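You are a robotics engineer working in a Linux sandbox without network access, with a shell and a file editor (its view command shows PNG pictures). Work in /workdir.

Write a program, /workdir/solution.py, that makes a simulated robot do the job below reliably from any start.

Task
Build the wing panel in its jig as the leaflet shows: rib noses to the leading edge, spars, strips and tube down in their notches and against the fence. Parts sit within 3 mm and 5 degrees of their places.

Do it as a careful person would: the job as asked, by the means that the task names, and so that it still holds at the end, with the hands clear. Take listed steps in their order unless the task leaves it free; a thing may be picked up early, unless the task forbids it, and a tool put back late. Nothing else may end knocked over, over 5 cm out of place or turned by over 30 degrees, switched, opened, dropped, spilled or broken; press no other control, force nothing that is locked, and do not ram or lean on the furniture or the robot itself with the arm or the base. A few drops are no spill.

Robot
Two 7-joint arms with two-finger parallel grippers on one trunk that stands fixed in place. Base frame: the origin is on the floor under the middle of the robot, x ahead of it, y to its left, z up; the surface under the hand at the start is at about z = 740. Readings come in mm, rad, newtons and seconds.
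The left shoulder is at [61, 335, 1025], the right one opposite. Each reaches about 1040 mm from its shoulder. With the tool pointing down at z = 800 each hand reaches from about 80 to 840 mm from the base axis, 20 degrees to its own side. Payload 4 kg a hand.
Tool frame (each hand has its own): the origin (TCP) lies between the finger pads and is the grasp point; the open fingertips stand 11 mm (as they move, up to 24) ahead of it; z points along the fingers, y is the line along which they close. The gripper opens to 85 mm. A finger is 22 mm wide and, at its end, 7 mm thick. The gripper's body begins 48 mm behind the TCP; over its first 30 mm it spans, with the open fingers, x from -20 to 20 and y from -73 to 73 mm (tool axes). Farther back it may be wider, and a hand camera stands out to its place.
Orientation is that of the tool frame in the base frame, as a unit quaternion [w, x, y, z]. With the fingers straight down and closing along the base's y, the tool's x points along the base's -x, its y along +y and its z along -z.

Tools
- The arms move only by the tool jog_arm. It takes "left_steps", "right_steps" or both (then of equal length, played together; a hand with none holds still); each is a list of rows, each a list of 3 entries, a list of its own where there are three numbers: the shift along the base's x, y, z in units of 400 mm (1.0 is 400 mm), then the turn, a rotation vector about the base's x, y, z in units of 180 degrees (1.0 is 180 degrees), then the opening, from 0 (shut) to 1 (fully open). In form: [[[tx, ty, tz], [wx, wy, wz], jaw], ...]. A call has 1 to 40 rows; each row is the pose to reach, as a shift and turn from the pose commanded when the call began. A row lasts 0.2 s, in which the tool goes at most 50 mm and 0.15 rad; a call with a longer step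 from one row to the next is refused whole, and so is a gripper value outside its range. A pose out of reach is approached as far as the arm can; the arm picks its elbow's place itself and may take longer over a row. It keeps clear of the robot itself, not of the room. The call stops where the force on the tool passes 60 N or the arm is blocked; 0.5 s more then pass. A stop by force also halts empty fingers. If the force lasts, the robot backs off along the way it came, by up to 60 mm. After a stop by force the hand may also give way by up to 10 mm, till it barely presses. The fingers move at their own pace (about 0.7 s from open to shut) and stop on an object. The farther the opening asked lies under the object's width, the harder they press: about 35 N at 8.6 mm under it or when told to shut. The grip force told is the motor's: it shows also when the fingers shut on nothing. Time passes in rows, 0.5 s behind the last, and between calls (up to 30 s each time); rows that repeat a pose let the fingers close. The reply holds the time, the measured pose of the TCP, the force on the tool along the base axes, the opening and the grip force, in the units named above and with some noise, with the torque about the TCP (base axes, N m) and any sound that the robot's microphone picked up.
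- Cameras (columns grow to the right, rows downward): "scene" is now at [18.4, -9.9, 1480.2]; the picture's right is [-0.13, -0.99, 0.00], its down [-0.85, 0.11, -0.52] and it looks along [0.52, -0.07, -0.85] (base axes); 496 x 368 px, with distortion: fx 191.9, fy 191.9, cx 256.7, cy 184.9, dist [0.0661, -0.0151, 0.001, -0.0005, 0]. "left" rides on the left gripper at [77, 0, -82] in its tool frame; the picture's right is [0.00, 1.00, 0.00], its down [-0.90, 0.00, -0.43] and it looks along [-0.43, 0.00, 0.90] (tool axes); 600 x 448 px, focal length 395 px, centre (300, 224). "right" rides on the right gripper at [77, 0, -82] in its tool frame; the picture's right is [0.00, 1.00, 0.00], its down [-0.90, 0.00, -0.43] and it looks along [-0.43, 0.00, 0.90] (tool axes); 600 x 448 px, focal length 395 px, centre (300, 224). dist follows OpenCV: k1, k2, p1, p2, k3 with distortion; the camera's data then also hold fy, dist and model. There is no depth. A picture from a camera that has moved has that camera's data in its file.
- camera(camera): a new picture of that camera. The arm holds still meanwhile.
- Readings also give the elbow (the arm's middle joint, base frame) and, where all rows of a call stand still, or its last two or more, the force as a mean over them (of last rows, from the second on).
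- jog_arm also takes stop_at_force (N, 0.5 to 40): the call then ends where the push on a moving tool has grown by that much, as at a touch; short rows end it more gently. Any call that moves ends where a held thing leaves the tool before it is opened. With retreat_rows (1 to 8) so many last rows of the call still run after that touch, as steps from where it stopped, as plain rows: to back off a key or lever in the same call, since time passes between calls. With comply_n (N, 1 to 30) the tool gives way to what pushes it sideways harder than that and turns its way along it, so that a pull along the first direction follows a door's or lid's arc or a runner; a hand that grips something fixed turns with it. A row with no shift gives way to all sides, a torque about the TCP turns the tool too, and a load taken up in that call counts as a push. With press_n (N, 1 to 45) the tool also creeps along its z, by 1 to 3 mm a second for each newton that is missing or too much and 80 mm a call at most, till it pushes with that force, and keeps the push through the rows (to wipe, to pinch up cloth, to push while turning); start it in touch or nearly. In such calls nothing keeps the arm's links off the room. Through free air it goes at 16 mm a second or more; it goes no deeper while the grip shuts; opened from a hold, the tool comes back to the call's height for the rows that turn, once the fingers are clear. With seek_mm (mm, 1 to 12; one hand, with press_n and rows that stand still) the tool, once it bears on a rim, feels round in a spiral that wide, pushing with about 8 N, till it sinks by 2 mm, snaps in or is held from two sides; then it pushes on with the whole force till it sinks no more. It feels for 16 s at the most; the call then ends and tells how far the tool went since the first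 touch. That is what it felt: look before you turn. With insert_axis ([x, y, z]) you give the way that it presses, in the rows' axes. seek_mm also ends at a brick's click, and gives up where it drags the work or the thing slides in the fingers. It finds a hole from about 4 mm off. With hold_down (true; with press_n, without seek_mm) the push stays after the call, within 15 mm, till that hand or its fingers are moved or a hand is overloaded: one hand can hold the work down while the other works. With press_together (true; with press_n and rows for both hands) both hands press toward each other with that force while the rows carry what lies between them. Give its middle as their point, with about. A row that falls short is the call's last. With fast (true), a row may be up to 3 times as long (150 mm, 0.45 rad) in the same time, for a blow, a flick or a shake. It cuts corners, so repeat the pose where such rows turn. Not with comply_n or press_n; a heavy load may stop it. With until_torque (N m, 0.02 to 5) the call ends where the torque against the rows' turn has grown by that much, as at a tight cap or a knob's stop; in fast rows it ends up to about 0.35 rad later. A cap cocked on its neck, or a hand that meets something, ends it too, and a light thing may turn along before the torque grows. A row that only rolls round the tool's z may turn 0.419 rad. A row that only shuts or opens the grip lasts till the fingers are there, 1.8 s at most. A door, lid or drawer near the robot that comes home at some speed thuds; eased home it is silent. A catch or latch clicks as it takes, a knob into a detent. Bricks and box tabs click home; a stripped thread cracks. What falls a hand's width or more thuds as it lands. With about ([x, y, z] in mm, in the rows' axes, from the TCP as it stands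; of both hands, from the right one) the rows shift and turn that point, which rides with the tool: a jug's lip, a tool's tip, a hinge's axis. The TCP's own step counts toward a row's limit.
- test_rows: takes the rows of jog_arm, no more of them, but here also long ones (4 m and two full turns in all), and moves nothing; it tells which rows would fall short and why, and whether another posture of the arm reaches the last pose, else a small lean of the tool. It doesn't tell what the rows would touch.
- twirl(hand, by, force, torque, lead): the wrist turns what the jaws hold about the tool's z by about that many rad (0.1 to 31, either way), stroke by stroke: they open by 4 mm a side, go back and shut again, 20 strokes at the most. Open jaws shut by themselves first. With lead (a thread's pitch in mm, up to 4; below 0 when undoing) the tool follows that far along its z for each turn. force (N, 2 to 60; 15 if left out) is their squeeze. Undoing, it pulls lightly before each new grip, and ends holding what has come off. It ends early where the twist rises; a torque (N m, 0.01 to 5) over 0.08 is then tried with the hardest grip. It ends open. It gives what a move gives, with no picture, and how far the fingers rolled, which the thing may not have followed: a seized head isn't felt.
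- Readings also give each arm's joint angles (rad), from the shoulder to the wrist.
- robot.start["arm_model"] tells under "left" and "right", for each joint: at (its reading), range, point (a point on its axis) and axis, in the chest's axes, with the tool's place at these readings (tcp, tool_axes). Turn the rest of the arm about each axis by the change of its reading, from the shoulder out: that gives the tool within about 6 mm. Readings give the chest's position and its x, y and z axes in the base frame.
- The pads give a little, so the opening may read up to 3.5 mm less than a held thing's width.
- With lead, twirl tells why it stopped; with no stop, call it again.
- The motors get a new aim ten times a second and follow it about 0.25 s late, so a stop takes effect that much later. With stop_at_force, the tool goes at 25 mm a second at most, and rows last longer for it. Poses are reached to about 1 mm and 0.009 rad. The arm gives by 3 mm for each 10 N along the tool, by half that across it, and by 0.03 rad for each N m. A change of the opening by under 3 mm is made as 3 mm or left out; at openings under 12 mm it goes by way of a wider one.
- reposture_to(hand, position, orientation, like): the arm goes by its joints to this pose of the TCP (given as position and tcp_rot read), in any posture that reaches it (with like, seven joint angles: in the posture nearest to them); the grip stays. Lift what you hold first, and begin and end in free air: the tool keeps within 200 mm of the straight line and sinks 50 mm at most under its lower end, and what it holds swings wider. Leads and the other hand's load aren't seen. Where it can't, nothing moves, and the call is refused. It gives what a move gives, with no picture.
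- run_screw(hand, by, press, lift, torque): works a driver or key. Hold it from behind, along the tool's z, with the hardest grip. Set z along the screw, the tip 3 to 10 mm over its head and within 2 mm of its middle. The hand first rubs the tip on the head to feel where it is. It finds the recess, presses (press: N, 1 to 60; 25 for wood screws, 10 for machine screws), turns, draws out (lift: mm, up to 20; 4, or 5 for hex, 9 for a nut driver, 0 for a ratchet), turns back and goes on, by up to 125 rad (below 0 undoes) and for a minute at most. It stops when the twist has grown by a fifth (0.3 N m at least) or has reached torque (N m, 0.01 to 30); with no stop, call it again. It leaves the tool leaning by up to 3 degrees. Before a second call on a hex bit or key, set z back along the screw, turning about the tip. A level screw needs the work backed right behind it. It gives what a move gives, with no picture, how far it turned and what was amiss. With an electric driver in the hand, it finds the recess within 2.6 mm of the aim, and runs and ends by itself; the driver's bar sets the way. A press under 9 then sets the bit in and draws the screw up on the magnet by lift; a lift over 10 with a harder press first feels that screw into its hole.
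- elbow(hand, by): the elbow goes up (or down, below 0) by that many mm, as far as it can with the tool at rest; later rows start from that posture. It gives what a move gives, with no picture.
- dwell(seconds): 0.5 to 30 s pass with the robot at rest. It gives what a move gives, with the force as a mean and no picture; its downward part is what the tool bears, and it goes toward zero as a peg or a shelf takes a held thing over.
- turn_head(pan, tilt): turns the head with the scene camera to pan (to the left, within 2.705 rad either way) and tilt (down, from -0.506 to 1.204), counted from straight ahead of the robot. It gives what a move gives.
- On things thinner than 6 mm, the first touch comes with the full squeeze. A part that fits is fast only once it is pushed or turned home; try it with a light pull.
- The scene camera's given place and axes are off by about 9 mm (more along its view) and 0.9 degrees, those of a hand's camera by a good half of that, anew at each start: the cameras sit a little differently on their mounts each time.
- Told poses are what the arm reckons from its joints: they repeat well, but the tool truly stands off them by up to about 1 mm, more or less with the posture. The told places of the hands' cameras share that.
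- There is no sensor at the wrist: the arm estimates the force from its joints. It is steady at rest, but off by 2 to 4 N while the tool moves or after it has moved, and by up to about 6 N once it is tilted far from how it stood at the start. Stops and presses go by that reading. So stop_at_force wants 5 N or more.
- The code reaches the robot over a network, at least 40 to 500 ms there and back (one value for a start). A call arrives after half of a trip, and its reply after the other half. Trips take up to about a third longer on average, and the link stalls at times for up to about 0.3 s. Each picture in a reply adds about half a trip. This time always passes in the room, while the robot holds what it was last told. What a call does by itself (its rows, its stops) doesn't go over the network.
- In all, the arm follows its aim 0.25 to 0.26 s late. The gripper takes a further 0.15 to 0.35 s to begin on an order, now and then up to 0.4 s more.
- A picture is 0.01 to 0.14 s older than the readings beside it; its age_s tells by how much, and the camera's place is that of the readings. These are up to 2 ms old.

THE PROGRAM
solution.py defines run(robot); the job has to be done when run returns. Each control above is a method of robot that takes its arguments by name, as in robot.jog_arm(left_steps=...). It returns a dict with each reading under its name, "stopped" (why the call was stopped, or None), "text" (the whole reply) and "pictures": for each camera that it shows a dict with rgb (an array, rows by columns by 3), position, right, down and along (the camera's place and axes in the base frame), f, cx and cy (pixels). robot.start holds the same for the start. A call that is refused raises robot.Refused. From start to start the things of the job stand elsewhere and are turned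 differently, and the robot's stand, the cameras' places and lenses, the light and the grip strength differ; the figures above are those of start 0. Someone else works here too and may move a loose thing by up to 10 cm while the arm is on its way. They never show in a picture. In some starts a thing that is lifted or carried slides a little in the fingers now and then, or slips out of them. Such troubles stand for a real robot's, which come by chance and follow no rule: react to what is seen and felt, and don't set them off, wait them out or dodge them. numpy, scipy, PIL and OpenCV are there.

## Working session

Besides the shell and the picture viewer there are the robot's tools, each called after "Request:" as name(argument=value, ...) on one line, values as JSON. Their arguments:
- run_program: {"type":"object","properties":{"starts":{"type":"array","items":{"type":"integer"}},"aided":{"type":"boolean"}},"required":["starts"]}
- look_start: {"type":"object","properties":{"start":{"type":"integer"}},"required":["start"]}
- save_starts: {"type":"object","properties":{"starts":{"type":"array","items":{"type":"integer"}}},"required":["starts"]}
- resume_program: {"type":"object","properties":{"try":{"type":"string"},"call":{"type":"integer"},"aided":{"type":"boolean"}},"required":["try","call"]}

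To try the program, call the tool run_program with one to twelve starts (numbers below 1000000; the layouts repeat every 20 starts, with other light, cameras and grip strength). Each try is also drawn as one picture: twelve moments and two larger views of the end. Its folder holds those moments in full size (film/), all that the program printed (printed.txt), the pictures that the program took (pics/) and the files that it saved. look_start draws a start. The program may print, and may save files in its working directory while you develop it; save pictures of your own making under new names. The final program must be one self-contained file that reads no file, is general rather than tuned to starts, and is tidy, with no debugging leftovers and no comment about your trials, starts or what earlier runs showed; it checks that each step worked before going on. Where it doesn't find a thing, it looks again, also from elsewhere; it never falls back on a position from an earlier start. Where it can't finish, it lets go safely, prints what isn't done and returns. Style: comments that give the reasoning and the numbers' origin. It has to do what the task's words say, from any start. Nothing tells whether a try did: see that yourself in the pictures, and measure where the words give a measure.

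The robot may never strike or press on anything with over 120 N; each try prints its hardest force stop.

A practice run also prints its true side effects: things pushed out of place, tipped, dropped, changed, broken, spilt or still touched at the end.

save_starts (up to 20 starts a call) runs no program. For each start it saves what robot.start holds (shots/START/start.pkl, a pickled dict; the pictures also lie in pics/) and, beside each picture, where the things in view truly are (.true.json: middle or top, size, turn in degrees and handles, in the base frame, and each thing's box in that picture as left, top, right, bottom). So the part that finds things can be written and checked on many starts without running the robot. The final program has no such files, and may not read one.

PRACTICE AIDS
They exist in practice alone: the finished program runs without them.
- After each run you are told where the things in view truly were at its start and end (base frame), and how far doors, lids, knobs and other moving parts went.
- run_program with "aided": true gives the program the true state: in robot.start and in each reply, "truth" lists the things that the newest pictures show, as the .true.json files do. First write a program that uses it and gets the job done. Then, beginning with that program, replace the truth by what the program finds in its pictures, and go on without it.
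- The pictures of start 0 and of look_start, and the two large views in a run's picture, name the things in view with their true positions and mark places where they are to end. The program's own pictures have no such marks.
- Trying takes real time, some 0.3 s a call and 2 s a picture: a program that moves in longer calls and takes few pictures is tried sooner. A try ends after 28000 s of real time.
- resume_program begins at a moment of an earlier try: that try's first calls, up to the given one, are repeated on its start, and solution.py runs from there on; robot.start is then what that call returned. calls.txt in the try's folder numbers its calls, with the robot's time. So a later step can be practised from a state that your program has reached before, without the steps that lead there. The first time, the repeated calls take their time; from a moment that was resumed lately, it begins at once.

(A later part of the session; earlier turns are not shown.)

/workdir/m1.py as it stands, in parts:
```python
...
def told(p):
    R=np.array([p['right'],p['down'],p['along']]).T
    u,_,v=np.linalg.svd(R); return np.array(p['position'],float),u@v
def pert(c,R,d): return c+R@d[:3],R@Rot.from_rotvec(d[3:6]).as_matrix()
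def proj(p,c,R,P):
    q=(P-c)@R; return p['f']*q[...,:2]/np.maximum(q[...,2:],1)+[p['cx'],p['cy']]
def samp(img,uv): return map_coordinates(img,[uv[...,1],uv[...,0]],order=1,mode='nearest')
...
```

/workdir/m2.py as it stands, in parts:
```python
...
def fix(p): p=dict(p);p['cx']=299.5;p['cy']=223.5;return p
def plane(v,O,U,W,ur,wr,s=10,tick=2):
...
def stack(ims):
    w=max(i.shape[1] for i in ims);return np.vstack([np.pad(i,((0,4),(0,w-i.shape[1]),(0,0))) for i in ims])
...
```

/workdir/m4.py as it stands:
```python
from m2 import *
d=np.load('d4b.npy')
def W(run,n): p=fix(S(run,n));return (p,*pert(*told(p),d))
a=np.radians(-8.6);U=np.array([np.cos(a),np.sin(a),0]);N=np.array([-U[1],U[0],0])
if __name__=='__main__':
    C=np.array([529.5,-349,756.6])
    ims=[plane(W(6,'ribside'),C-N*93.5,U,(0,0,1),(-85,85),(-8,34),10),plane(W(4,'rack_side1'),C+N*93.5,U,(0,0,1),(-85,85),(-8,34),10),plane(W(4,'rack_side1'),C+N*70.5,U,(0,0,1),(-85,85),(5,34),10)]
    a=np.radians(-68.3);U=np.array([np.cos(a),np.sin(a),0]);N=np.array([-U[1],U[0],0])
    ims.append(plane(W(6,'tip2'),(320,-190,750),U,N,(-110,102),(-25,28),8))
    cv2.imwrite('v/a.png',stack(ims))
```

View /workdir/v/a.png

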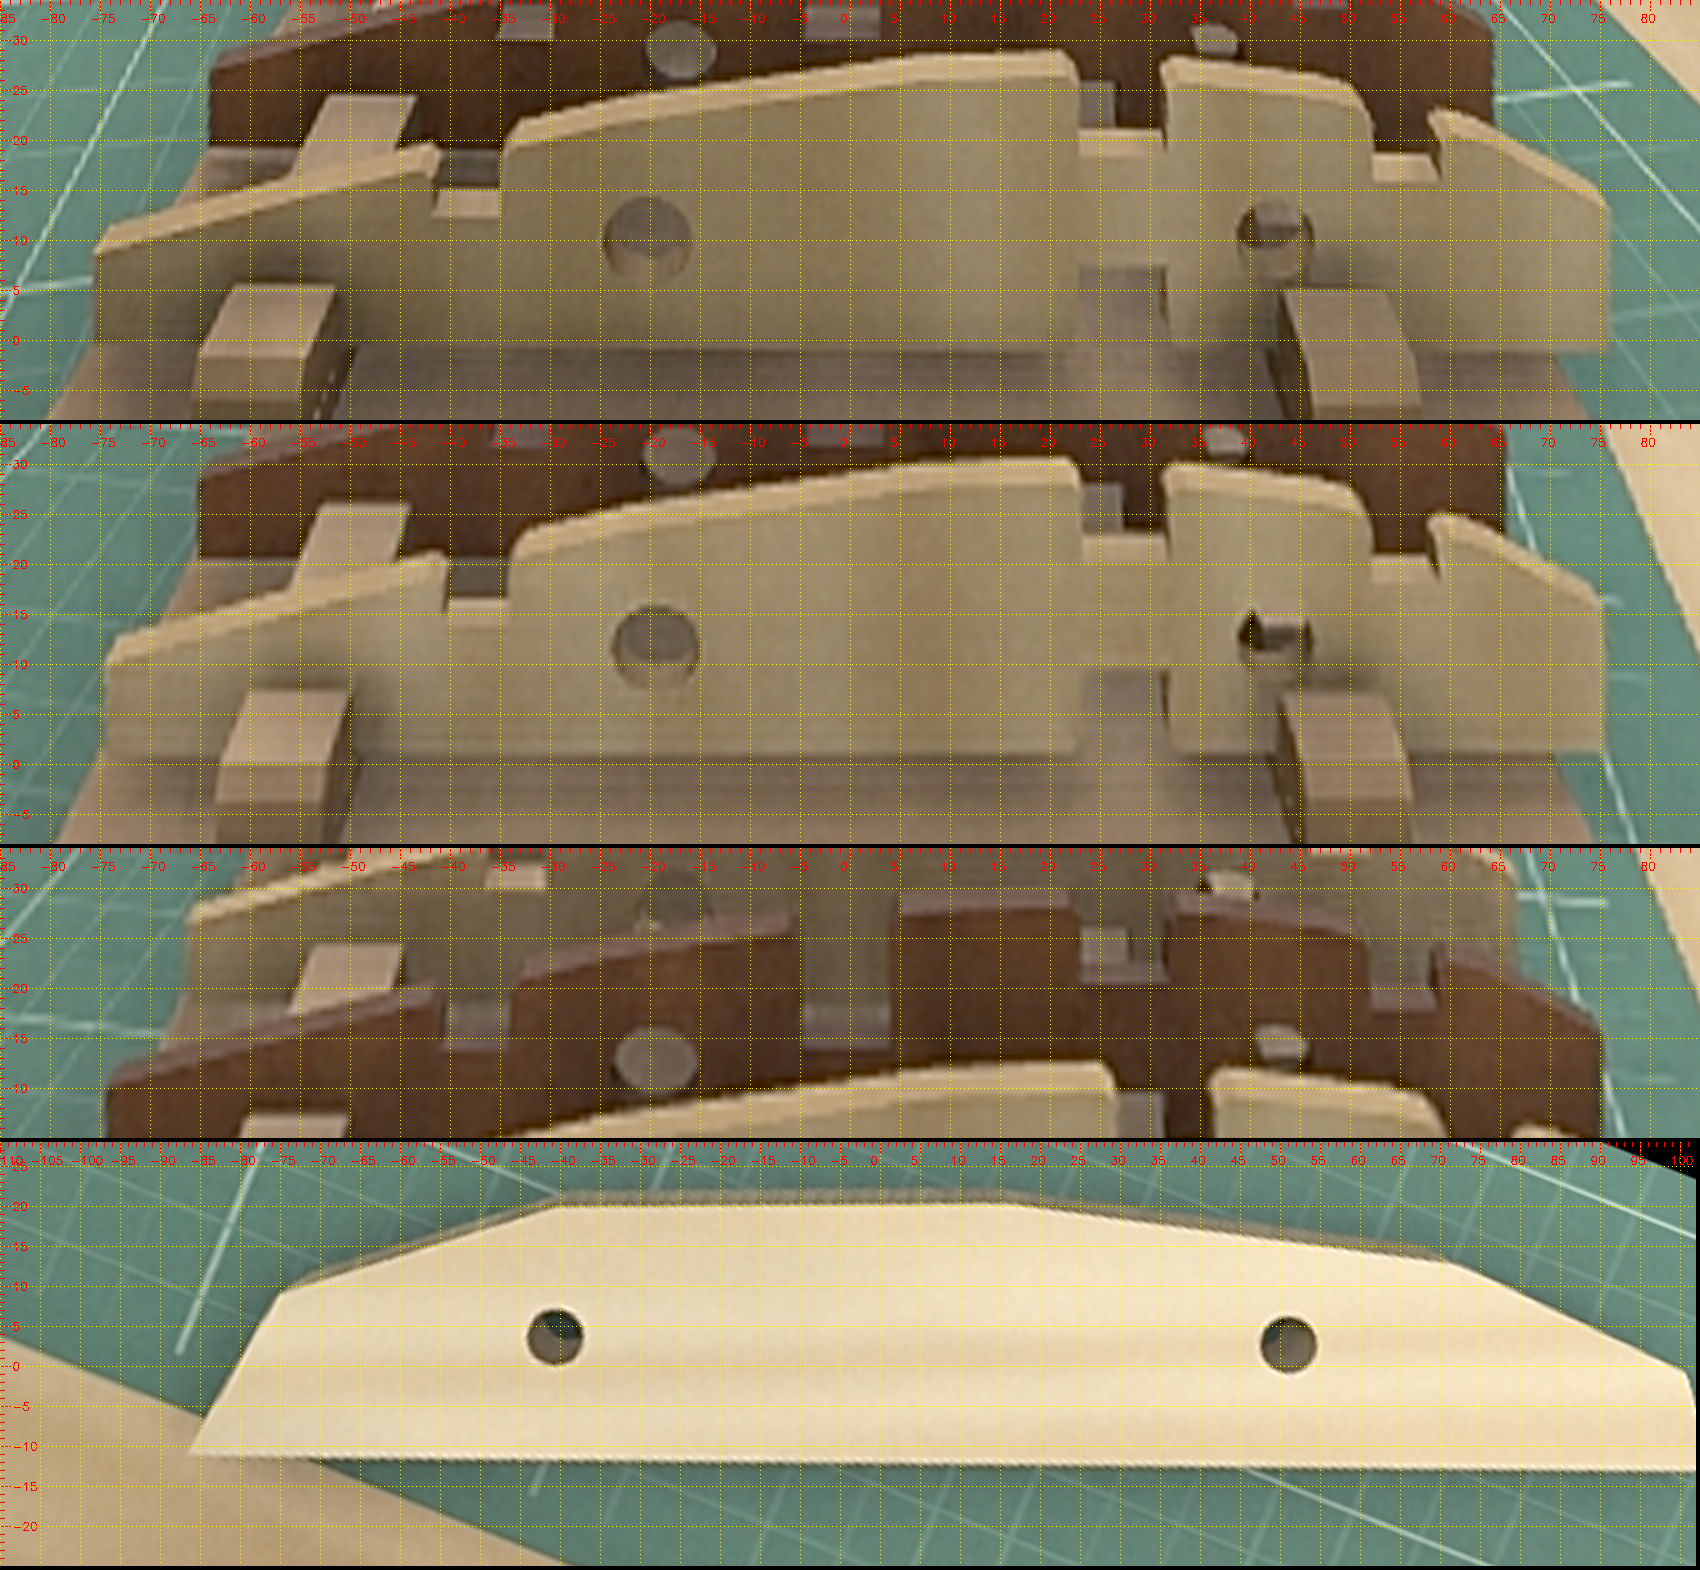

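```bash
cd /workdir; cat > m5.py <<'EOF'
from m4 import *
V=pickle.load(open('V2.pkl','rb'))
def tri(obs):
    def f(P): return np.concatenate([proj(*v,P)-uv for v,uv in obs])
    s=least_squares(f,[0,0,0.] if abs(obs[0][0][1][2])<500 else [300,-150,750.]);return s.x,abs(s.fun).max()
ims=[plane(V['peg1'],(0,-181.5,0),(1,0,0),(0,0,1),(-70,60),(2,42),7),plane(V['comb1'],(-50,0,0),(0,1,0),(0,0,1),(-200,-160),(2,42),7),plane(V['jig_580_-180'],(0,0,28),(0,-1,0),(1,0,0),(160,200),(22,62),7)]
r1=np.hstack(ims)
# fingers in the tool frame: the plane x=+11
def Tl(n):
    p=fix(S(6,n));c,R=pert(*told(p),d);t,Rt=p['tool'];c0,R0=told(p);print(n,p['width'],((c0-t)@Rt).round(2),(Rt.T@R0).round(4).ravel());return p,(c-t)@Rt,Rt.T@R
r2=np.hstack([plane(Tl('f0'),(11,0,0),(0,1,0),(0,0,1),(-25,25),(-22,30),9),plane(Tl('f0.2'),(11,0,0),(0,1,0),(0,0,1),(-28,28),(-22,30),9),plane(Tl('f1'),(11,0,0),(0,1,0),(0,0,1),(25,70),(-32,20),9)])
p=fix(S(6,'ends'));c,R=told(p);p2,c2,R2=V['fence2'];c0,R0=told(p2);dl=np.r_[(c2+J0+[.5,.45,.3]-c0)@R0,Rot.from_matrix(R0.T@R2).as_rotvec()];print(dl)
r3=plane((p,*pert(c,R,dl)),(731,0,753),(0,1,0),(0,0,1),(260,395),(-6,20),11)
cv2.imwrite('v/a.png',stack([r1,r2,r3]))
# tip holes
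for run,n in ((4,'tip'),(6,'tip2'),(6,'tip3')):
    v=W(run,n)
    for z in (748,750,752):
        o=[]
        for u in (-40.6,51):
            a=np.radians(-68.3);U=np.array([np.cos(a),np.sin(a),0]);N=np.array([-U[1],U[0],0]);C=np.array([320,-190,z])+U*u+N*3.2
            g=np.arange(-8,8.01,.1);P=C+g[:,None,None]*U+g[None,:,None]*N;im=samp(v[0]['rgb'][...,0].astype(float),proj(*v,P));m=im<.72*np.median(im)
            o.append(np.round([u+g[np.nonzero(m)[0]].mean(),3.2+g[np.nonzero(m)[1]].mean(),np.sqrt(m.sum()*.04/np.pi)],2))
        print(n,z,*o)
EOF
python3 m5.py
```

```text
f0 0.0 [ 77.26  -0.13 -81.65] [ 0.    -0.902 -0.432  1.     0.    -0.001  0.001 -0.432  0.902]
f0.2 17.3 [ 77.16  -0.13 -81.65] [ 0.    -0.902 -0.432  1.     0.    -0.001  0.001 -0.432  0.902]
f1 85.1 [ 77.16  -0.13 -81.65] [ 0.    -0.902 -0.432  1.     0.    -0.001  0.001 -0.432  0.902]
[-0.693 -3.753 -3.766  0.004  0.007 -0.005]
tip 748 [-40.71   5.21   7.22] [51.84  4.36  7.3 ]
tip 750 [-40.61   5.2    7.14] [50.98  4.35  7.24]
tip 752 [-40.5    5.18   7.07] [50.12  4.35  7.15]
tip2 748 [-40.95   3.1    7.24] [51.68  2.15  7.3 ]
tip2 750 [-40.63   3.64   7.16] [51.01  2.7   7.22]
tip2 752 [-40.31   4.19   7.09] [50.33  3.26  7.15]
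tip3 748 [-45.04   4.52   7.27] [nan nan  0.]
tip3 750 [-42.85   4.56   7.17] [nan nan  0.]
tip3 752 [-40.66   4.6    7.08] [nan nan  0.]/workdir/m5.py:23: RuntimeWarning: Mean of empty slice.
  o.append(np.round([u+g[np.nonzero(m)[0]].mean(),3.2+g[np.nonzero(m)[1]].mean(),np.sqrt(m.sum()*.04/np.pi)],2))
numpy/_core/_methods.py:144: RuntimeWarning: invalid value encountered in scalar divide
  ret = ret.dtype.type(ret / rcount)
```

View /workdir/v/a.png

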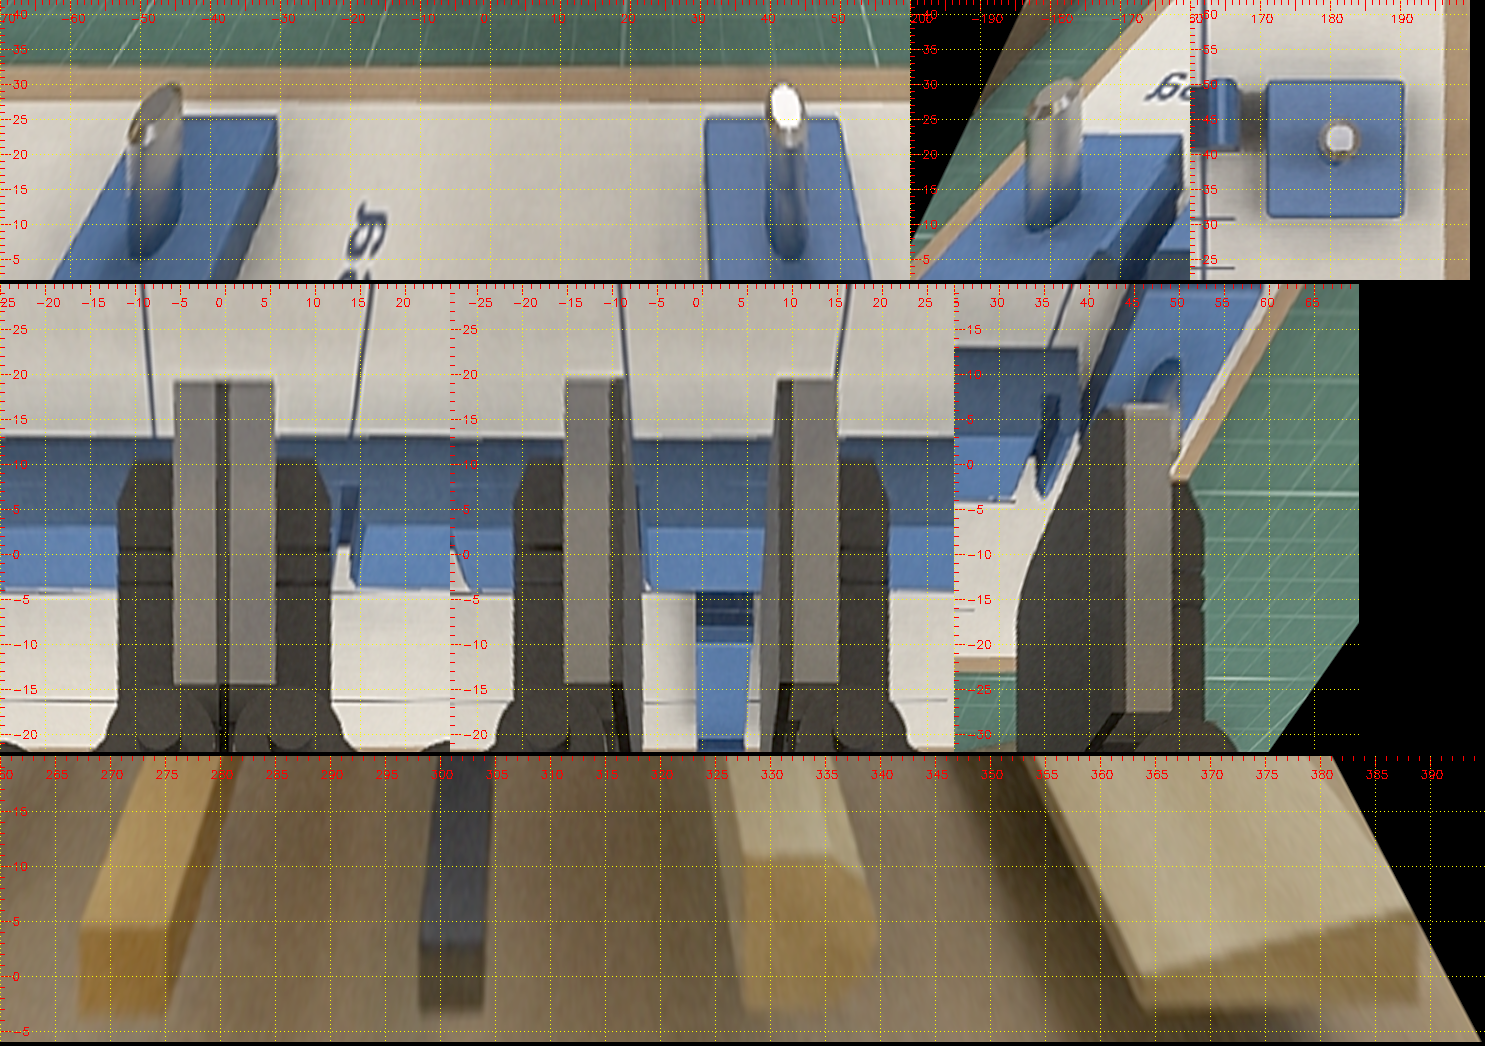

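```bash
cd /workdir
mkdir -p src; cat > src/a_head.py <<'EOF'
"""Builds the wing panel in its jig, in the order of the leaflet."""
import cv2
import numpy as np
from scipy.ndimage import gaussian_filter1d, map_coordinates
from scipy.optimize import least_squares
from scipy.spatial.transform import Rotation

# ---------------------------------------------------------------------------------------------
# The kit (mm). All sizes were measured from close pictures of the jig and the parts.
# Jig frame: origin on the printed plan under the middle of the fifth rib, X toward the leading
# edge, Y toward the fence, Z up.
# ---------------------------------------------------------------------------------------------
BOARD = 12.3                    # plan above the table
BED = 9.7                       # floor of the comb slots, the saddles and the tip's pads
FENCE_Y, FENCE_TOP = 166.5, 39.7
STATIONS = 160.0 - 40.0 * np.arange(9)
COMBS = (-55.0, 47.0)
# The printed lines: one under each rib, and six along the span.
PLAN_RIBS = STATIONS + [0.07, 0.13, 0.10, 0.12, 0.10, -0.14, -0.20, -0.26, 0.07]
PLAN_SPANS = (86.8, 75.05, 31.05, 22.8, -75.3, -100.3)
# Boxes (low corner, high corner) round all that stands on the plan.
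JIG_BOXES = ([((x - 5, -166, -1), (x + 5, 167, 18.7)) for x in COMBS]
             + [((-102, FENCE_Y, -1), (92, 176.5, FENCE_TOP))]
             + [((a, y - 7, -1), (b, y + 7, 15.8))
                for y in (-100, 100) for a, b in ((18.5, 35.5), (71, 92), (-105, -71))]
             + [((x - 11, -192.5, -1), (x + 11, -170.5, BED)) for x in (-50, 42)])

# ---------------------------------------------------------------------------------------------
# The robot.
# ---------------------------------------------------------------------------------------------
TABLE_GUESS = 740.0             # from the task; the true height comes from the jig
CAMERA_AT = np.array([77.0, 0.0, -82.0])
WRIST = 309.5                   # wrist centre behind the TCP, from the arm model
REACH = 712.0                   # the wrist reaches 735 from the shoulder; keep the elbow bent


class Trouble(Exception):
    """A step that did not work out."""


def turn(axis, degrees):
    return Rotation.from_euler(axis, degrees, degrees=True).as_matrix()


def wrap(degrees):
    return (degrees + 180.0) % 360.0 - 180.0


class Pose:
    """A frame: origin p and axes R (as columns). a @ b chains frames; a(points) maps points."""

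    def __init__(self, p=(0, 0, 0), R=None):
        self.p = np.array(p, float)
        self.R = np.eye(3) if R is None else R

    def __matmul__(self, other):
        return Pose(self(other.p), self.R @ other.R)

    def __call__(self, points):
        return np.asarray(points, float) @ self.R.T + self.p

    @property
    def inv(self):
        return Pose(-self.p @ self.R, self.R.T)

    @property
    def yaw(self):
        return float(np.degrees(np.arctan2(self.R[1, 0], self.R[0, 0])))

    def shifted(self, by):
        return Pose(self.p + by, self.R)

    def nudged(self, d):
        """Moved by d[:3] mm and turned by the rotation vector d[3:] (degrees), in its own axes."""
        return self @ Pose(d[:3], Rotation.from_rotvec(d[3:6], degrees=True).as_matrix())

    def gap(self, other):
        """The nudge that leads from this frame to the other."""
        rel = self.inv @ other
        return np.r_[rel.p, Rotation.from_matrix(rel.R).as_rotvec(degrees=True)]


def level(x, y, z, yaw=0.0):
    return Pose((x, y, z), turn("z", yaw))


def hand_axes(yaw, lean=0.0, roll=0.0):
    """Tool axes with the fingers down. The camera looks along the heading yaw; a positive lean
    swings the fingertips that way, and roll tilts the line along which they close."""
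    return turn("z", yaw) @ turn("y", -lean) @ turn("x", roll) @ np.diag([-1.0, 1.0, -1.0])


def hand_angles(R):
    yaw, pitch, roll = Rotation.from_matrix(R @ np.diag([-1.0, 1.0, -1.0])).as_euler(
        "ZYX", degrees=True)
    return np.array([yaw, -pitch, roll])

EOF
cat > src/b_view.py <<'EOF'

# ---------------------------------------------------------------------------------------------
# Pictures.
# ---------------------------------------------------------------------------------------------
def hidden(eye, points, boxes, margin=0.0):
    """Which points are covered by one of the boxes, seen from the eye."""
    ray = eye - points
    ray = np.where(np.abs(ray) < 1e-9, 1e-9, ray)
    covered = np.zeros(len(points), bool)
    for low, high in boxes:
        a = (np.subtract(low, margin) - points) / ray
        b = (np.add(high, margin) - points) / ray
        enter, leave = np.minimum(a, b).max(1), np.maximum(a, b).min(1)
        covered |= (leave > np.maximum(enter, 0)) & (enter < 1)
    return covered


def fingertip(opening):
    """How far the fingertips stand ahead of the TCP: the linkage swings them forward as they
    shut."""
    return float(np.interp(opening, (0, 17, 30, 51, 70, 85), (21.0, 21.0, 20.3, 17.4, 12.8, 7.8)))


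def finger_boxes(opening):
    """Pads, the links behind them and the knuckles, in the tool frame."""
    tip, inner = fingertip(opening), opening / 2
    boxes = []
    for half, thick, back in ((11, 6.5, 0), (9, 13, 8), (19, 45, 37)):
        boxes.append(((-half, inner, -70), (half, inner + thick, tip - back)))
        boxes.append(((-half, -inner - thick, -70), (half, -inner, tip - back)))
    return boxes


class View:
    """A picture with the place of its camera; for a hand camera also the tool's pose."""

    def __init__(self, picture, tool=None, opening=85.0, mount=np.zeros(6)):
        self.rgb = np.asarray(picture["rgb"], np.float32)
        u, _, v = np.linalg.svd(np.array([picture[k] for k in ("right", "down", "along")]).T)
        self.told = Pose(picture["position"], u @ v)
        self.camera = self.told.nudged(mount)
        self.f = picture["f"]
        # Pixel centres lie half a pixel in from the picture's corner.
        self.centre = np.array([picture["cx"], picture["cy"]]) - 0.5
        self.dist = picture.get("dist")
        self.tool, self.opening = tool, opening

    def pixels(self, points, camera=None):
        camera = camera or self.camera
        q = (points - camera.p) @ camera.R
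        xy = q[..., :2] / np.maximum(q[..., 2:], 1.0)
        if self.dist is not None:
            r2 = np.minimum((xy ** 2).sum(-1, keepdims=True), 3.0)
            xy = xy * (1 + self.dist[0] * r2 + self.dist[1] * r2 ** 2)
        return self.f * xy + self.centre

    def sees(self, points, margin=1.0, border=4):
        """Which points lie in the picture and not behind the fingers."""
        uv = self.pixels(points)
        size = np.array(self.rgb.shape[1::-1])
        seen = ((uv > border) & (uv < size - 1 - border)).all(-1)
        if self.tool is not None:
            to_tool = self.tool.inv
            seen &= ~hidden(to_tool(self.camera.p), to_tool(points), finger_boxes(self.opening),
                            margin)
        return seen

    def sample(self, uv, image=None):
        image = self.rgb if image is None else image
        at = [uv[..., 1], uv[..., 0]]
        if image.ndim == 2:
            return map_coordinates(image, at, order=1, mode="nearest")
        return np.stack([map_coordinates(image[..., k], at, order=1, mode="nearest")
                         for k in range(image.shape[2])], -1)

    def plan(self, frame, half, cell):
        """The picture laid onto the frame's xy plane (rows along y, columns along x), and a mask
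        of what it covers."""
        xs, ys = (np.arange(-int(h / cell), int(h / cell) + 1) * cell for h in half)
        points = frame(np.stack([*np.meshgrid(xs, ys), np.zeros((len(ys), len(xs)))], -1))
        uv = self.pixels(points).astype(np.float32)
        blur = 0.4 * cell * self.f / np.linalg.norm(frame.p - self.camera.p)
        source = cv2.GaussianBlur(self.rgb, (0, 0), blur) if blur > 0.6 else self.rgb
        image = cv2.remap(source, uv[..., 0], uv[..., 1], cv2.INTER_LINEAR,
                          borderMode=cv2.BORDER_REPLICATE)
        return image, cv2.remap(self.clear(), uv[..., 0], uv[..., 1], cv2.INTER_NEAREST) > 0

    def clear(self):
        """Mask of the pixels that the fingers leave free."""
        mask = np.ones(self.rgb.shape[:2], np.uint8)
        for low, high in finger_boxes(self.opening) if self.tool is not None else ():
            ends = np.array([np.subtract(low, 3), np.add(high, 3)])
            corners = np.array([(x, y, z) for x in ends[:, 0] for y in ends[:, 1]
                                for z in ends[:, 2]])
            outline = cv2.convexHull(self.pixels(self.tool(corners)).astype(np.int32))
            cv2.fillConvexPoly(mask, outline, 0)
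        return mask

    def profiles(self, points, tangents, reach, image=None, breadth=2):
        """Brightness across lines, in quarter pixels out to reach, averaged along each line."""
        uv = self.pixels(points)
        along = self.pixels(points + 0.1 * tangents) - uv
        along /= np.linalg.norm(along, axis=1, keepdims=True) + 1e-12
        across = np.c_[-along[:, 1], along[:, 0]]
        steps = np.arange(-round(4 * reach), round(4 * reach) + 1) / 4
        line = uv[:, None] + across[:, None] * steps[None, :, None]
        values = np.mean([self.sample(line + k * along[:, None], image)
                          for k in range(-breadth, breadth + 1)], 0)
        return uv, across, values


def peaks(response):
    """Place (pixels from the middle) and height of each row's peak; none at the row's ends."""
    rows, last = np.arange(len(response)), response.shape[1] - 1
    top = response.argmax(1)
    i = np.clip(top, 1, last - 1)
    before, at, after = (response[rows, i + k] for k in (-1, 0, 1))
    shift = np.clip(0.5 * (before - after) / np.minimum(before - 2 * at + after, -1e-9), -1, 1)
    return (i + shift - last / 2) / 4, at * (top == i)


def match(layers, mask, templates, angles, cell):
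    """Slides turned templates (zero-sum weights per layer) over the layers of a plan picture.
    Returns the best score at each cell and the angle that gives it."""
    size = int(np.hypot(*templates[0].shape)) | 1
    best = np.full(mask.shape, -np.inf, np.float32)
    best_angle = np.zeros(mask.shape, np.float32)
    for angle in angles:
        rows, cols = templates[0].shape
        warp = cv2.getRotationMatrix2D(((cols - 1) / 2, (rows - 1) / 2), -angle, 1)
        warp[:, 2] += ((size - cols) / 2, (size - rows) / 2)
        score = sum(cv2.filter2D(layer * mask, -1, cv2.warpAffine(template, warp, (size, size)),
                                 borderType=cv2.BORDER_CONSTANT)
                    for layer, template in zip(layers, templates))
        best_angle[score > best] = angle
        best = np.maximum(best, score)
    return best, best_angle


# ---------------------------------------------------------------------------------------------
# The jig.
# ---------------------------------------------------------------------------------------------
def spot_jig(view, near, half, table):
    """Rough pose of the jig, as blue combs and a blue fence on white paper, and its score."""
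    cell = 4.0
    frame = level(near[0], near[1], table + BOARD + 10)
    image, mask = view.plan(frame, half, cell)
    blueness = (image[..., 2] - image[..., 0]) / (image[..., 2] + image[..., 0] + 10)
    blue = np.clip(blueness / 0.15, 0, 1)
    grey = image.min(2)
    white = np.clip(2.5 * grey / np.percentile(grey[mask], 98) - 1.2, 0, 1)
    x, y = np.meshgrid(np.arange(-35, 36) * cell, np.arange(-55, 56) * cell)
    paper = (np.abs(x + 6) < 108) & (np.abs(y + 12) < 188)
    bars = np.zeros(x.shape, bool)
    for low, high in JIG_BOXES:
        bars |= (x > low[0] - 1) & (x < high[0] + 1) & (y > low[1] - 1) & (y < high[1] + 1)

    def contrast(inside, outside):
        return (inside / inside.sum() - outside / outside.sum()).astype(np.float32)

    templates = [contrast(bars, ~bars), 0.5 * contrast(paper & ~bars, ~paper)]
    score, angle = match([blue, white], mask, templates, np.arange(-45, 46, 1.5), cell)
    row, col = np.unravel_index(score.argmax(), score.shape)
    p = frame(((col - mask.shape[1] // 2) * cell, (row - mask.shape[0] // 2) * cell, -10))
    return level(*p, angle[row, col]), float(score.max())


def plan_lines():
    """Points on the printed lines, their directions, and the lines' widths."""
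    rows = [(x, y, 0, 1, 0, 0, 3.0 if k < 3 else 1.0)
            for k, y in enumerate(PLAN_RIBS) for x in np.arange(-72.0, 73, 3)
            if min(abs(x - 23), abs(x - 31)) > 2]
    rows += [(x, y, 0, 0, 1, 0, 0.6) for x in PLAN_SPANS for y in np.arange(-156.0, 157, 4)
             if abs((y + 20) % 40 - 20) > 3]
    rows = np.array(rows)
    return rows[:, :3], rows[:, 3:6], rows[:, 6]


def fit_jig(view, jig, covers=(), reaches=(4, 2), doubt=(2.0, 0.3)):
    """Fits the printed lines, starting from the pose jig. covers are (pose, box) of things that
    hide some of them; doubt is how far the start may be off (mm, degrees), counted at the camera.
    Returns the pose and the share of the lines in view that were found."""
    points, tangents, widths = plan_lines()
    seen = view.sees(jig(points), 2.5) & ~hidden(jig.inv(view.camera.p), points, JIG_BOXES, 1.5)
    for pose, box in covers:
        seen &= ~hidden(pose.inv(view.camera.p), pose.inv(jig(points)), [box], 1.2)
    points, tangents, widths = points[seen], tangents[seen], widths[seen]
    if len(points) < 20:
        return jig, 0.0
    # A line is a dark ridge; its filter is as wide as the line looks.
    sigmas = np.maximum(1.2, np.round(widths * view.f / np.linalg.norm(
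        jig(points) - view.camera.p, axis=1)) / 2)
    start = camera = jig.inv @ view.camera
    weights = 0.25 / np.repeat(doubt, 3)
    pad = 14
    for reach in reaches:
        jig = view.camera @ camera.inv
        uv, across, values = view.profiles(jig(points), tangents @ jig.R.T, reach + pad,
                                           np.log(view.rgb[..., 1] + 10))
        ridge = np.zeros_like(values)
        for sigma in np.unique(sigmas):
            rows = sigmas == sigma
            ridge[rows] = gaussian_filter1d(values[rows], 4 * sigma, axis=1, order=2,
                                            truncate=6) * (4 * sigma) ** 2
        offset, strength = peaks(ridge[:, 4 * pad:-4 * pad])
        good = strength > 0.02
        if good.sum() < 15:
            return jig, 0.0
        found = uv + across * offset[:, None]

        def misfit(d, camera=camera, good=good, found=found, across=across):
            moved = camera.nudged(d)
            lines = ((view.pixels(points[good], moved) - found[good]) * across[good]).sum(1)
            return np.r_[lines, weights * start.gap(moved)]

        fit = least_squares(misfit, np.zeros(6), loss="cauchy", f_scale=max(0.25, reach / 8))
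        camera = camera.nudged(fit.x)
    agree = np.zeros(len(points), bool)
    agree[good] = np.abs(fit.fun[:-6]) < 0.5
    # Lines of one direction alone would leave the jig free to slide along them.
    ribs = tangents[:, 0] > 0
    if min(agree[ribs].sum(), agree[~ribs].sum()) < 5:
        return view.camera @ camera.inv, 0.0
    return view.camera @ camera.inv, float(agree.mean())

EOF
cat > t1.py <<'EOF'
import pickle,time,glob
exec(''.join(open(f).read() for f in sorted(glob.glob('src/[ab]_*.py'))))
np.set_printoptions(precision=1,suppress=True,linewidth=160)
for s in range(20):
    d=pickle.load(open(f'shots/{s}/start.pkl','rb'));t=time.time()
    j,sc=spot_jig(View(d['pictures']['scene']),(550,0),(350,550),740);o=f'{s} {j.p} {j.yaw:.1f} {sc:.2f} {time.time()-t:.1f}s'
    for h in ('left','right'):
        q=d[h+'_tcp_rot'];v=View(d['pictures'][h],Pose(d[h+'_position'],Rotation.from_quat(q[1:]+q[:1]).as_matrix()))
        j2,sc=spot_jig(v,j.p,(250,330),740);j3,sh=fit_jig(v,j2,reaches=(6,4,2,2),doubt=(8,1))
        o+=f' | {j2.p[:2]} {j2.yaw:.1f} {sc:.2f} -> {j3.p} {j3.yaw:.1f} {sh:.2f}'
    print(o)
EOF
python3 t1.py
```

```text
0 [514.    0.  752.3] 0.0 1.07 0.4s | [510.  -4.] 0.0 1.10 -> [507.6  -3.9 752. ] -0.4 0.91 | [506. -12.] 0.0 0.66 -> [507.3  -9.8 745. ] -0.1 0.97
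1 [502.  -44.  752.3] 0.0 1.12 0.4s | [510. -52.] 0.0 0.68 -> [509.7 -49.7 745.4] 0.3 1.00 | [ 518. -260.] 4.5 0.40 -> [ 517.4 -263.8  764.2] 2.5 0.19
2 [618.   84.  752.3] 0.0 1.10 0.4s | [610. 100.] 0.0 0.83 -> [608.  102.1 751.8] -0.4 0.90 | [602.  88.] 0.0 0.59 -> [602.3  92.7 746. ] -0.0 0.85
3 [554.  -96.  752.3] -1.5 1.10 0.4s | [ 558. -108.] 0.0 0.86 -> [ 558.6 -106.1  749.9] 0.3 0.99 | [ 558. -108.] 0.0 0.97 -> [ 556.  -108.9  762.6] -0.6 0.94
4 [454.   32.  752.3] 0.0 1.05 0.4s | [462.  40.] 0.0 1.06 -> [460.1  36.9 748.8] 0.1 0.98 | [ 450. -156.] 0.0 0.38 -> [ 450.9 -157.7  757.3] 0.3 0.38
5 [506.   96.  752.3] 0.0 1.01 0.4s | [506.  92.] 0.0 0.77 -> [506.5  94.2 753.7] 0.5 0.96 | [ 510. -104.] 0.0 0.43 -> [ 507.6 -105.8  754.3] 0.4 0.34
6 [ 650.  -100.   752.3] 1.5 1.05 0.4s | [ 662. -104.] 0.0 0.97 -> [ 656.4 -104.3  764.5] 0.2 0.87 | [ 662. -300.] 4.5 0.36 -> [ 653.9 -310.2  769.4] 1.9 0.22
7 [650.   48.  752.3] 0.0 1.03 0.4s | [662.  48.] 0.0 0.89 -> [658.9  46.  755.3] -0.2 0.64 | [650.  40.] 0.0 0.60 -> [653.9  41.  748.8] -0.7 0.99
8 [494.    0.  752.3] 0.0 1.12 0.4s | [510.  -8.] 0.0 0.61 -> [511.1 -12.2 740.1] -0.2 0.60 | [506. -12.] 0.0 0.68 -> [506.5 -10.8 752.3] 0.4 0.93
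9 [602.  -92.  752.3] 0.0 0.92 0.6s | [ 610. -104.] 0.0 0.93 -> [ 610.  -102.1  749.4] -0.3 0.93 | [ 602. -112.] -1.5 0.52 -> [ 600.6 -109.1  751.3] -0.6 0.96
10 [658.  -60.  752.3] 0.0 1.11 0.5s | [654. -56.] 0.0 0.71 -> [656.  -54.8 753.4] 0.0 0.92 | [662. -52.] 0.0 0.60 -> [663.6 -52.8 752.5] -0.2 0.96
11 [610.  -16.  752.3] 0.0 1.11 0.4s | [598.  -4.] 0.0 1.06 -> [599.6  -6.9 750.6] 0.1 0.93 | [610.  -4.] 0.0 0.65 -> [603.4  -5.  763.5] 0.3 0.87
12 [510.   32.  752.3] 0.0 1.12 0.4s | [506.  48.] 0.0 0.93 -> [504.6  47.4 759.7] -0.7 1.00 | [506.  44.] 0.0 0.57 -> [506.6  46.6 749.9] 0.1 1.00
13 [614.   56.  752.3] 0.0 1.15 0.4s | [606.  52.] 0.0 1.03 -> [601.8  51.3 762.5] 0.0 0.81 | [610.  40.] 0.0 0.75 -> [611.7  42.9 746.4] -0.0 0.89
14 [ 490.  -112.   752.3] 0.0 1.17 0.4s | [ 502. -104.] 0.0 0.68 -> [ 501.3 -103.4  758.4] -0.4 1.00 | [ 506. -112.] 0.0 0.82 -> [ 509.3 -108.5  744.9] 0.2 0.92
15 [682.    8.  752.3] 0.0 1.05 0.4s | [654.  -8.] 0.0 0.88 -> [656.   -7.4 747.7] 0.3 0.79 | [654. -12.] 0.0 0.72 -> [653.6 -11.1 754.2] -0.2 0.86
16 [650.    0.  752.3] 0.0 1.06 0.4s | [654.  -4.] 0.0 0.65 -> [648.9   0.  759.3] -0.4 0.90 | [658.  -8.] 0.0 0.69 -> [660.   -5.8 751.6] 0.0 0.89
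17 [574.   56.  752.3] 0.0 1.13 0.4s | [558.  52.] 0.0 0.98 -> [556.6  54.1 755.7] 0.2 0.92 | [558.  36.] 0.0 0.58 -> [564.4  40.8 736.5] -0.2 1.00
18 [658.   64.  752.3] 0.0 1.06 0.4s | [654.  44.] 0.0 0.74 -> [656.8  45.  745.6] 0.1 0.93 | [654.  48.] 0.0 0.50 -> [657.2  51.2 751.9] 0.0 0.82
19 [662.  -72.  752.3] 0.0 1.08 0.4s | [654. -52.] 0.0 0.96 -> [656.2 -50.5 753.1] 0.4 0.59 | [654. -56.] 0.0 0.75 -> [655.3 -56.8 755.8] -0.4 0.91
```

```bash
cd /workdir; cat > src/e_arm.py <<'EOF'

# ---------------------------------------------------------------------------------------------
# The arms.
# ---------------------------------------------------------------------------------------------
class Arm:
    """One arm with its gripper and camera."""

    def __init__(self, robot, side):
        self.robot, self.side = robot, side
        self.reply = robot.start
        self.aim = self.pose            # rows count from the commanded pose, so keep track of it
        self.jaw = 85.0
        self.mount = np.zeros(6)
        self.sign = 1 if side == "left" else -1
        chest = np.array(robot.start["chest position"])
        self.shoulder = chest + robot.start["arm_model"][side]["point"][1]

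    @property
    def pose(self):
        w, x, y, z = self.reply[self.side + "_tcp_rot"]
        return Pose(self.reply[self.side + "_position"],
                    Rotation.from_quat((x, y, z, w)).as_matrix())

    @property
    def width(self):
        return self.reply[self.side + "_width"]

    @property
    def force(self):
        return np.array(self.reply[self.side + "_contact_force"])

    def heading(self, R):
        """The hand's yaw, unwound so that it never passes the stop of the last joint. That stop
        lies near yaw 0: the left hand turns up from there and the right hand down."""
        return self.sign * ((self.sign * hand_angles(R)[0] + 20) % 360 - 20)

    def stretch(self, pose):
        return float(np.linalg.norm(pose((0, 0, -WRIST)) - self.shoulder))

    def reaches(self, pose, reach=REACH):
        """The wrist is neither too far nor folded up, and the last joint is off its stops."""
        return 290 < self.stretch(pose) < reach and 35 <= self.sign * self.heading(pose.R) <= 305

    def go(self, *waypoints, jaw=None, pace=45.0, rest=0, stop=None):
        """Straight lines through the waypoints at pace mm a row, then rest rows standing still.
        With stop (N) it halts at a touch. Returns why the robot stopped early, or None."""
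        self.jaw = self.jaw if jaw is None else jaw
        path, last = [], self.aim
        for goal in waypoints:
            a, b = hand_angles(last.R), hand_angles(goal.R)
            a[0], b[0] = self.heading(last.R), self.heading(goal.R)
            # A row may turn 0.15 rad (8.6 degrees) at the most.
            count = int(max(1, np.ceil(np.linalg.norm(goal.p - last.p) / pace),
                            np.ceil(np.abs(b - a).sum() / 8.0)))
            path += [Pose(last.p + (goal.p - last.p) * t, hand_axes(*(a + (b - a) * t)))
                     for t in np.arange(1, count + 1) / count]
            last = goal
        path += [last] * rest
        extra = {} if stop is None else {"stop_at_force": stop}
        for first in range(0, len(path), 40):
            chunk = path[first:first + 40]
            rows = [[((pose.p - self.aim.p) / 400).tolist(),
                     (Rotation.from_matrix(pose.R @ self.aim.R.T).as_rotvec() / np.pi).tolist(),
                     self.jaw / 85.0] for pose in chunk]
            self.reply = self.robot.jog_arm(**{self.side + "_steps": rows}, **extra)
            self.aim = chunk[-1]
            if self.reply["stopped"]:
                self.aim = self.pose
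                return self.reply["stopped"]
            miss = self.pose.gap(self.aim)
            if np.linalg.norm(miss[:3]) > 8 or np.linalg.norm(miss[3:]) > 2:
                self.aim = self.pose
                return "fell short"
        return None

    def look(self):
        picture = self.robot.camera(camera=self.side)["pictures"][self.side]
        return View(picture, self.pose, self.width, self.mount)

    def viewpoint(self, target, distance, yaw, lean=-14.0):
        """A tool pose from which the camera has the target in the middle of the part of its
        picture that the fingers leave free; it leans otherwise where the arm needs that."""
        sight = np.array([-0.245, 0.0, 0.97])
        for change in sorted(range(-70, 71, 5), key=abs):
            axes = hand_axes(yaw, lean + change)
            pose = Pose(target - axes @ (distance * sight + CAMERA_AT), axes)
            if -50 <= lean + change <= 35 and self.reaches(pose):
                return pose
        return None

EOF
cat > mk.sh <<'EOF'
#!/bin/bash
# usage: mk.sh main.py
cat src/[a-y]_*.py "$1" > solution.py
EOF
chmod +x mk.sh; cat > main_collect.py <<'EOF'
import pickle
def run(robot):
    arms={s:Arm(robot,s) for s in ('left','right')}
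    jig,sc=spot_jig(View(robot.start['pictures']['scene']),(550,0),(350,550),740)
    data={'jig':(jig.p,jig.yaw),'truth':robot.start.get('truth'),'views':{}}
    def shot(arm,name,pose,jaw=None):
        if pose is None: print('no pose',name); return
        hi=max(pose.p[2],850)
        r=arm.go(Pose((*arm.aim.p[:2],max(arm.aim.p[2],850)),arm.aim.R),Pose((*pose.p[:2],hi),pose.R),pose,rest=4,jaw=jaw)
        g=arm.pose.gap(pose)
        print(arm.side,name,r,np.round(g,1),np.round(hand_angles(pose.R)),round(arm.stretch(pose)),arm.reply[arm.side+'_joint angles'][6],arm.reply['time'])
        p=robot.camera(camera=arm.side)['pictures'][arm.side]
        data['views'][arm.side+'_'+name]=(p,arm.pose.p,arm.pose.R,arm.width)
    T=robot.start['truth']; T=T['things'] if isinstance(T,dict) else T
    L,R=arms['left'],arms['right']
    L.go(Pose((430,380,1050),hand_axes(120))); R.go(Pose((430,-380,1050),hand_axes(-120)))
    for arm in (R,L):
        s=arm.sign
        shot(arm,'wide',arm.viewpoint(jig((-20,s*340,0)),450,180,-25))
        shot(arm,'front',arm.viewpoint(jig((-180,s*100,0)),450,180,-25))
        for k,(x,y,d,yaw,lean,jaw) in enumerate([(0,s*40,260,180,-25,85),(-10,s*60,220,-s*90,20,20),(-20,s*80,220,180,15,20),(-10,s*60,220,s*90,-35,85)]):
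            shot(arm,f'cal{k}',arm.viewpoint(jig((x,y,0)),d,yaw,lean),jaw)
        for k,t in enumerate(T):
            if ('rib' in t['name'])!=(s<0): continue
            if s<0 and k not in (0,2,3,5): continue
            yaw=t['yaw']+(90 if s<0 else 0); 
            yaw=180+(yaw+90)%180-90
            shot(arm,f'part{k}',arm.viewpoint(np.array(t['centre']),400 if t['size'][0]>300 and k%2 else 215,yaw,-14))
        arm.go(Pose((*arm.aim.p[:2],950),arm.aim.R),Pose((430,s*420,1000),hand_axes(s*150)))
    pickle.dump(data,open('data.pkl','wb'))
EOF
./mk.sh main_collect.py
```

```text
(no output)
```

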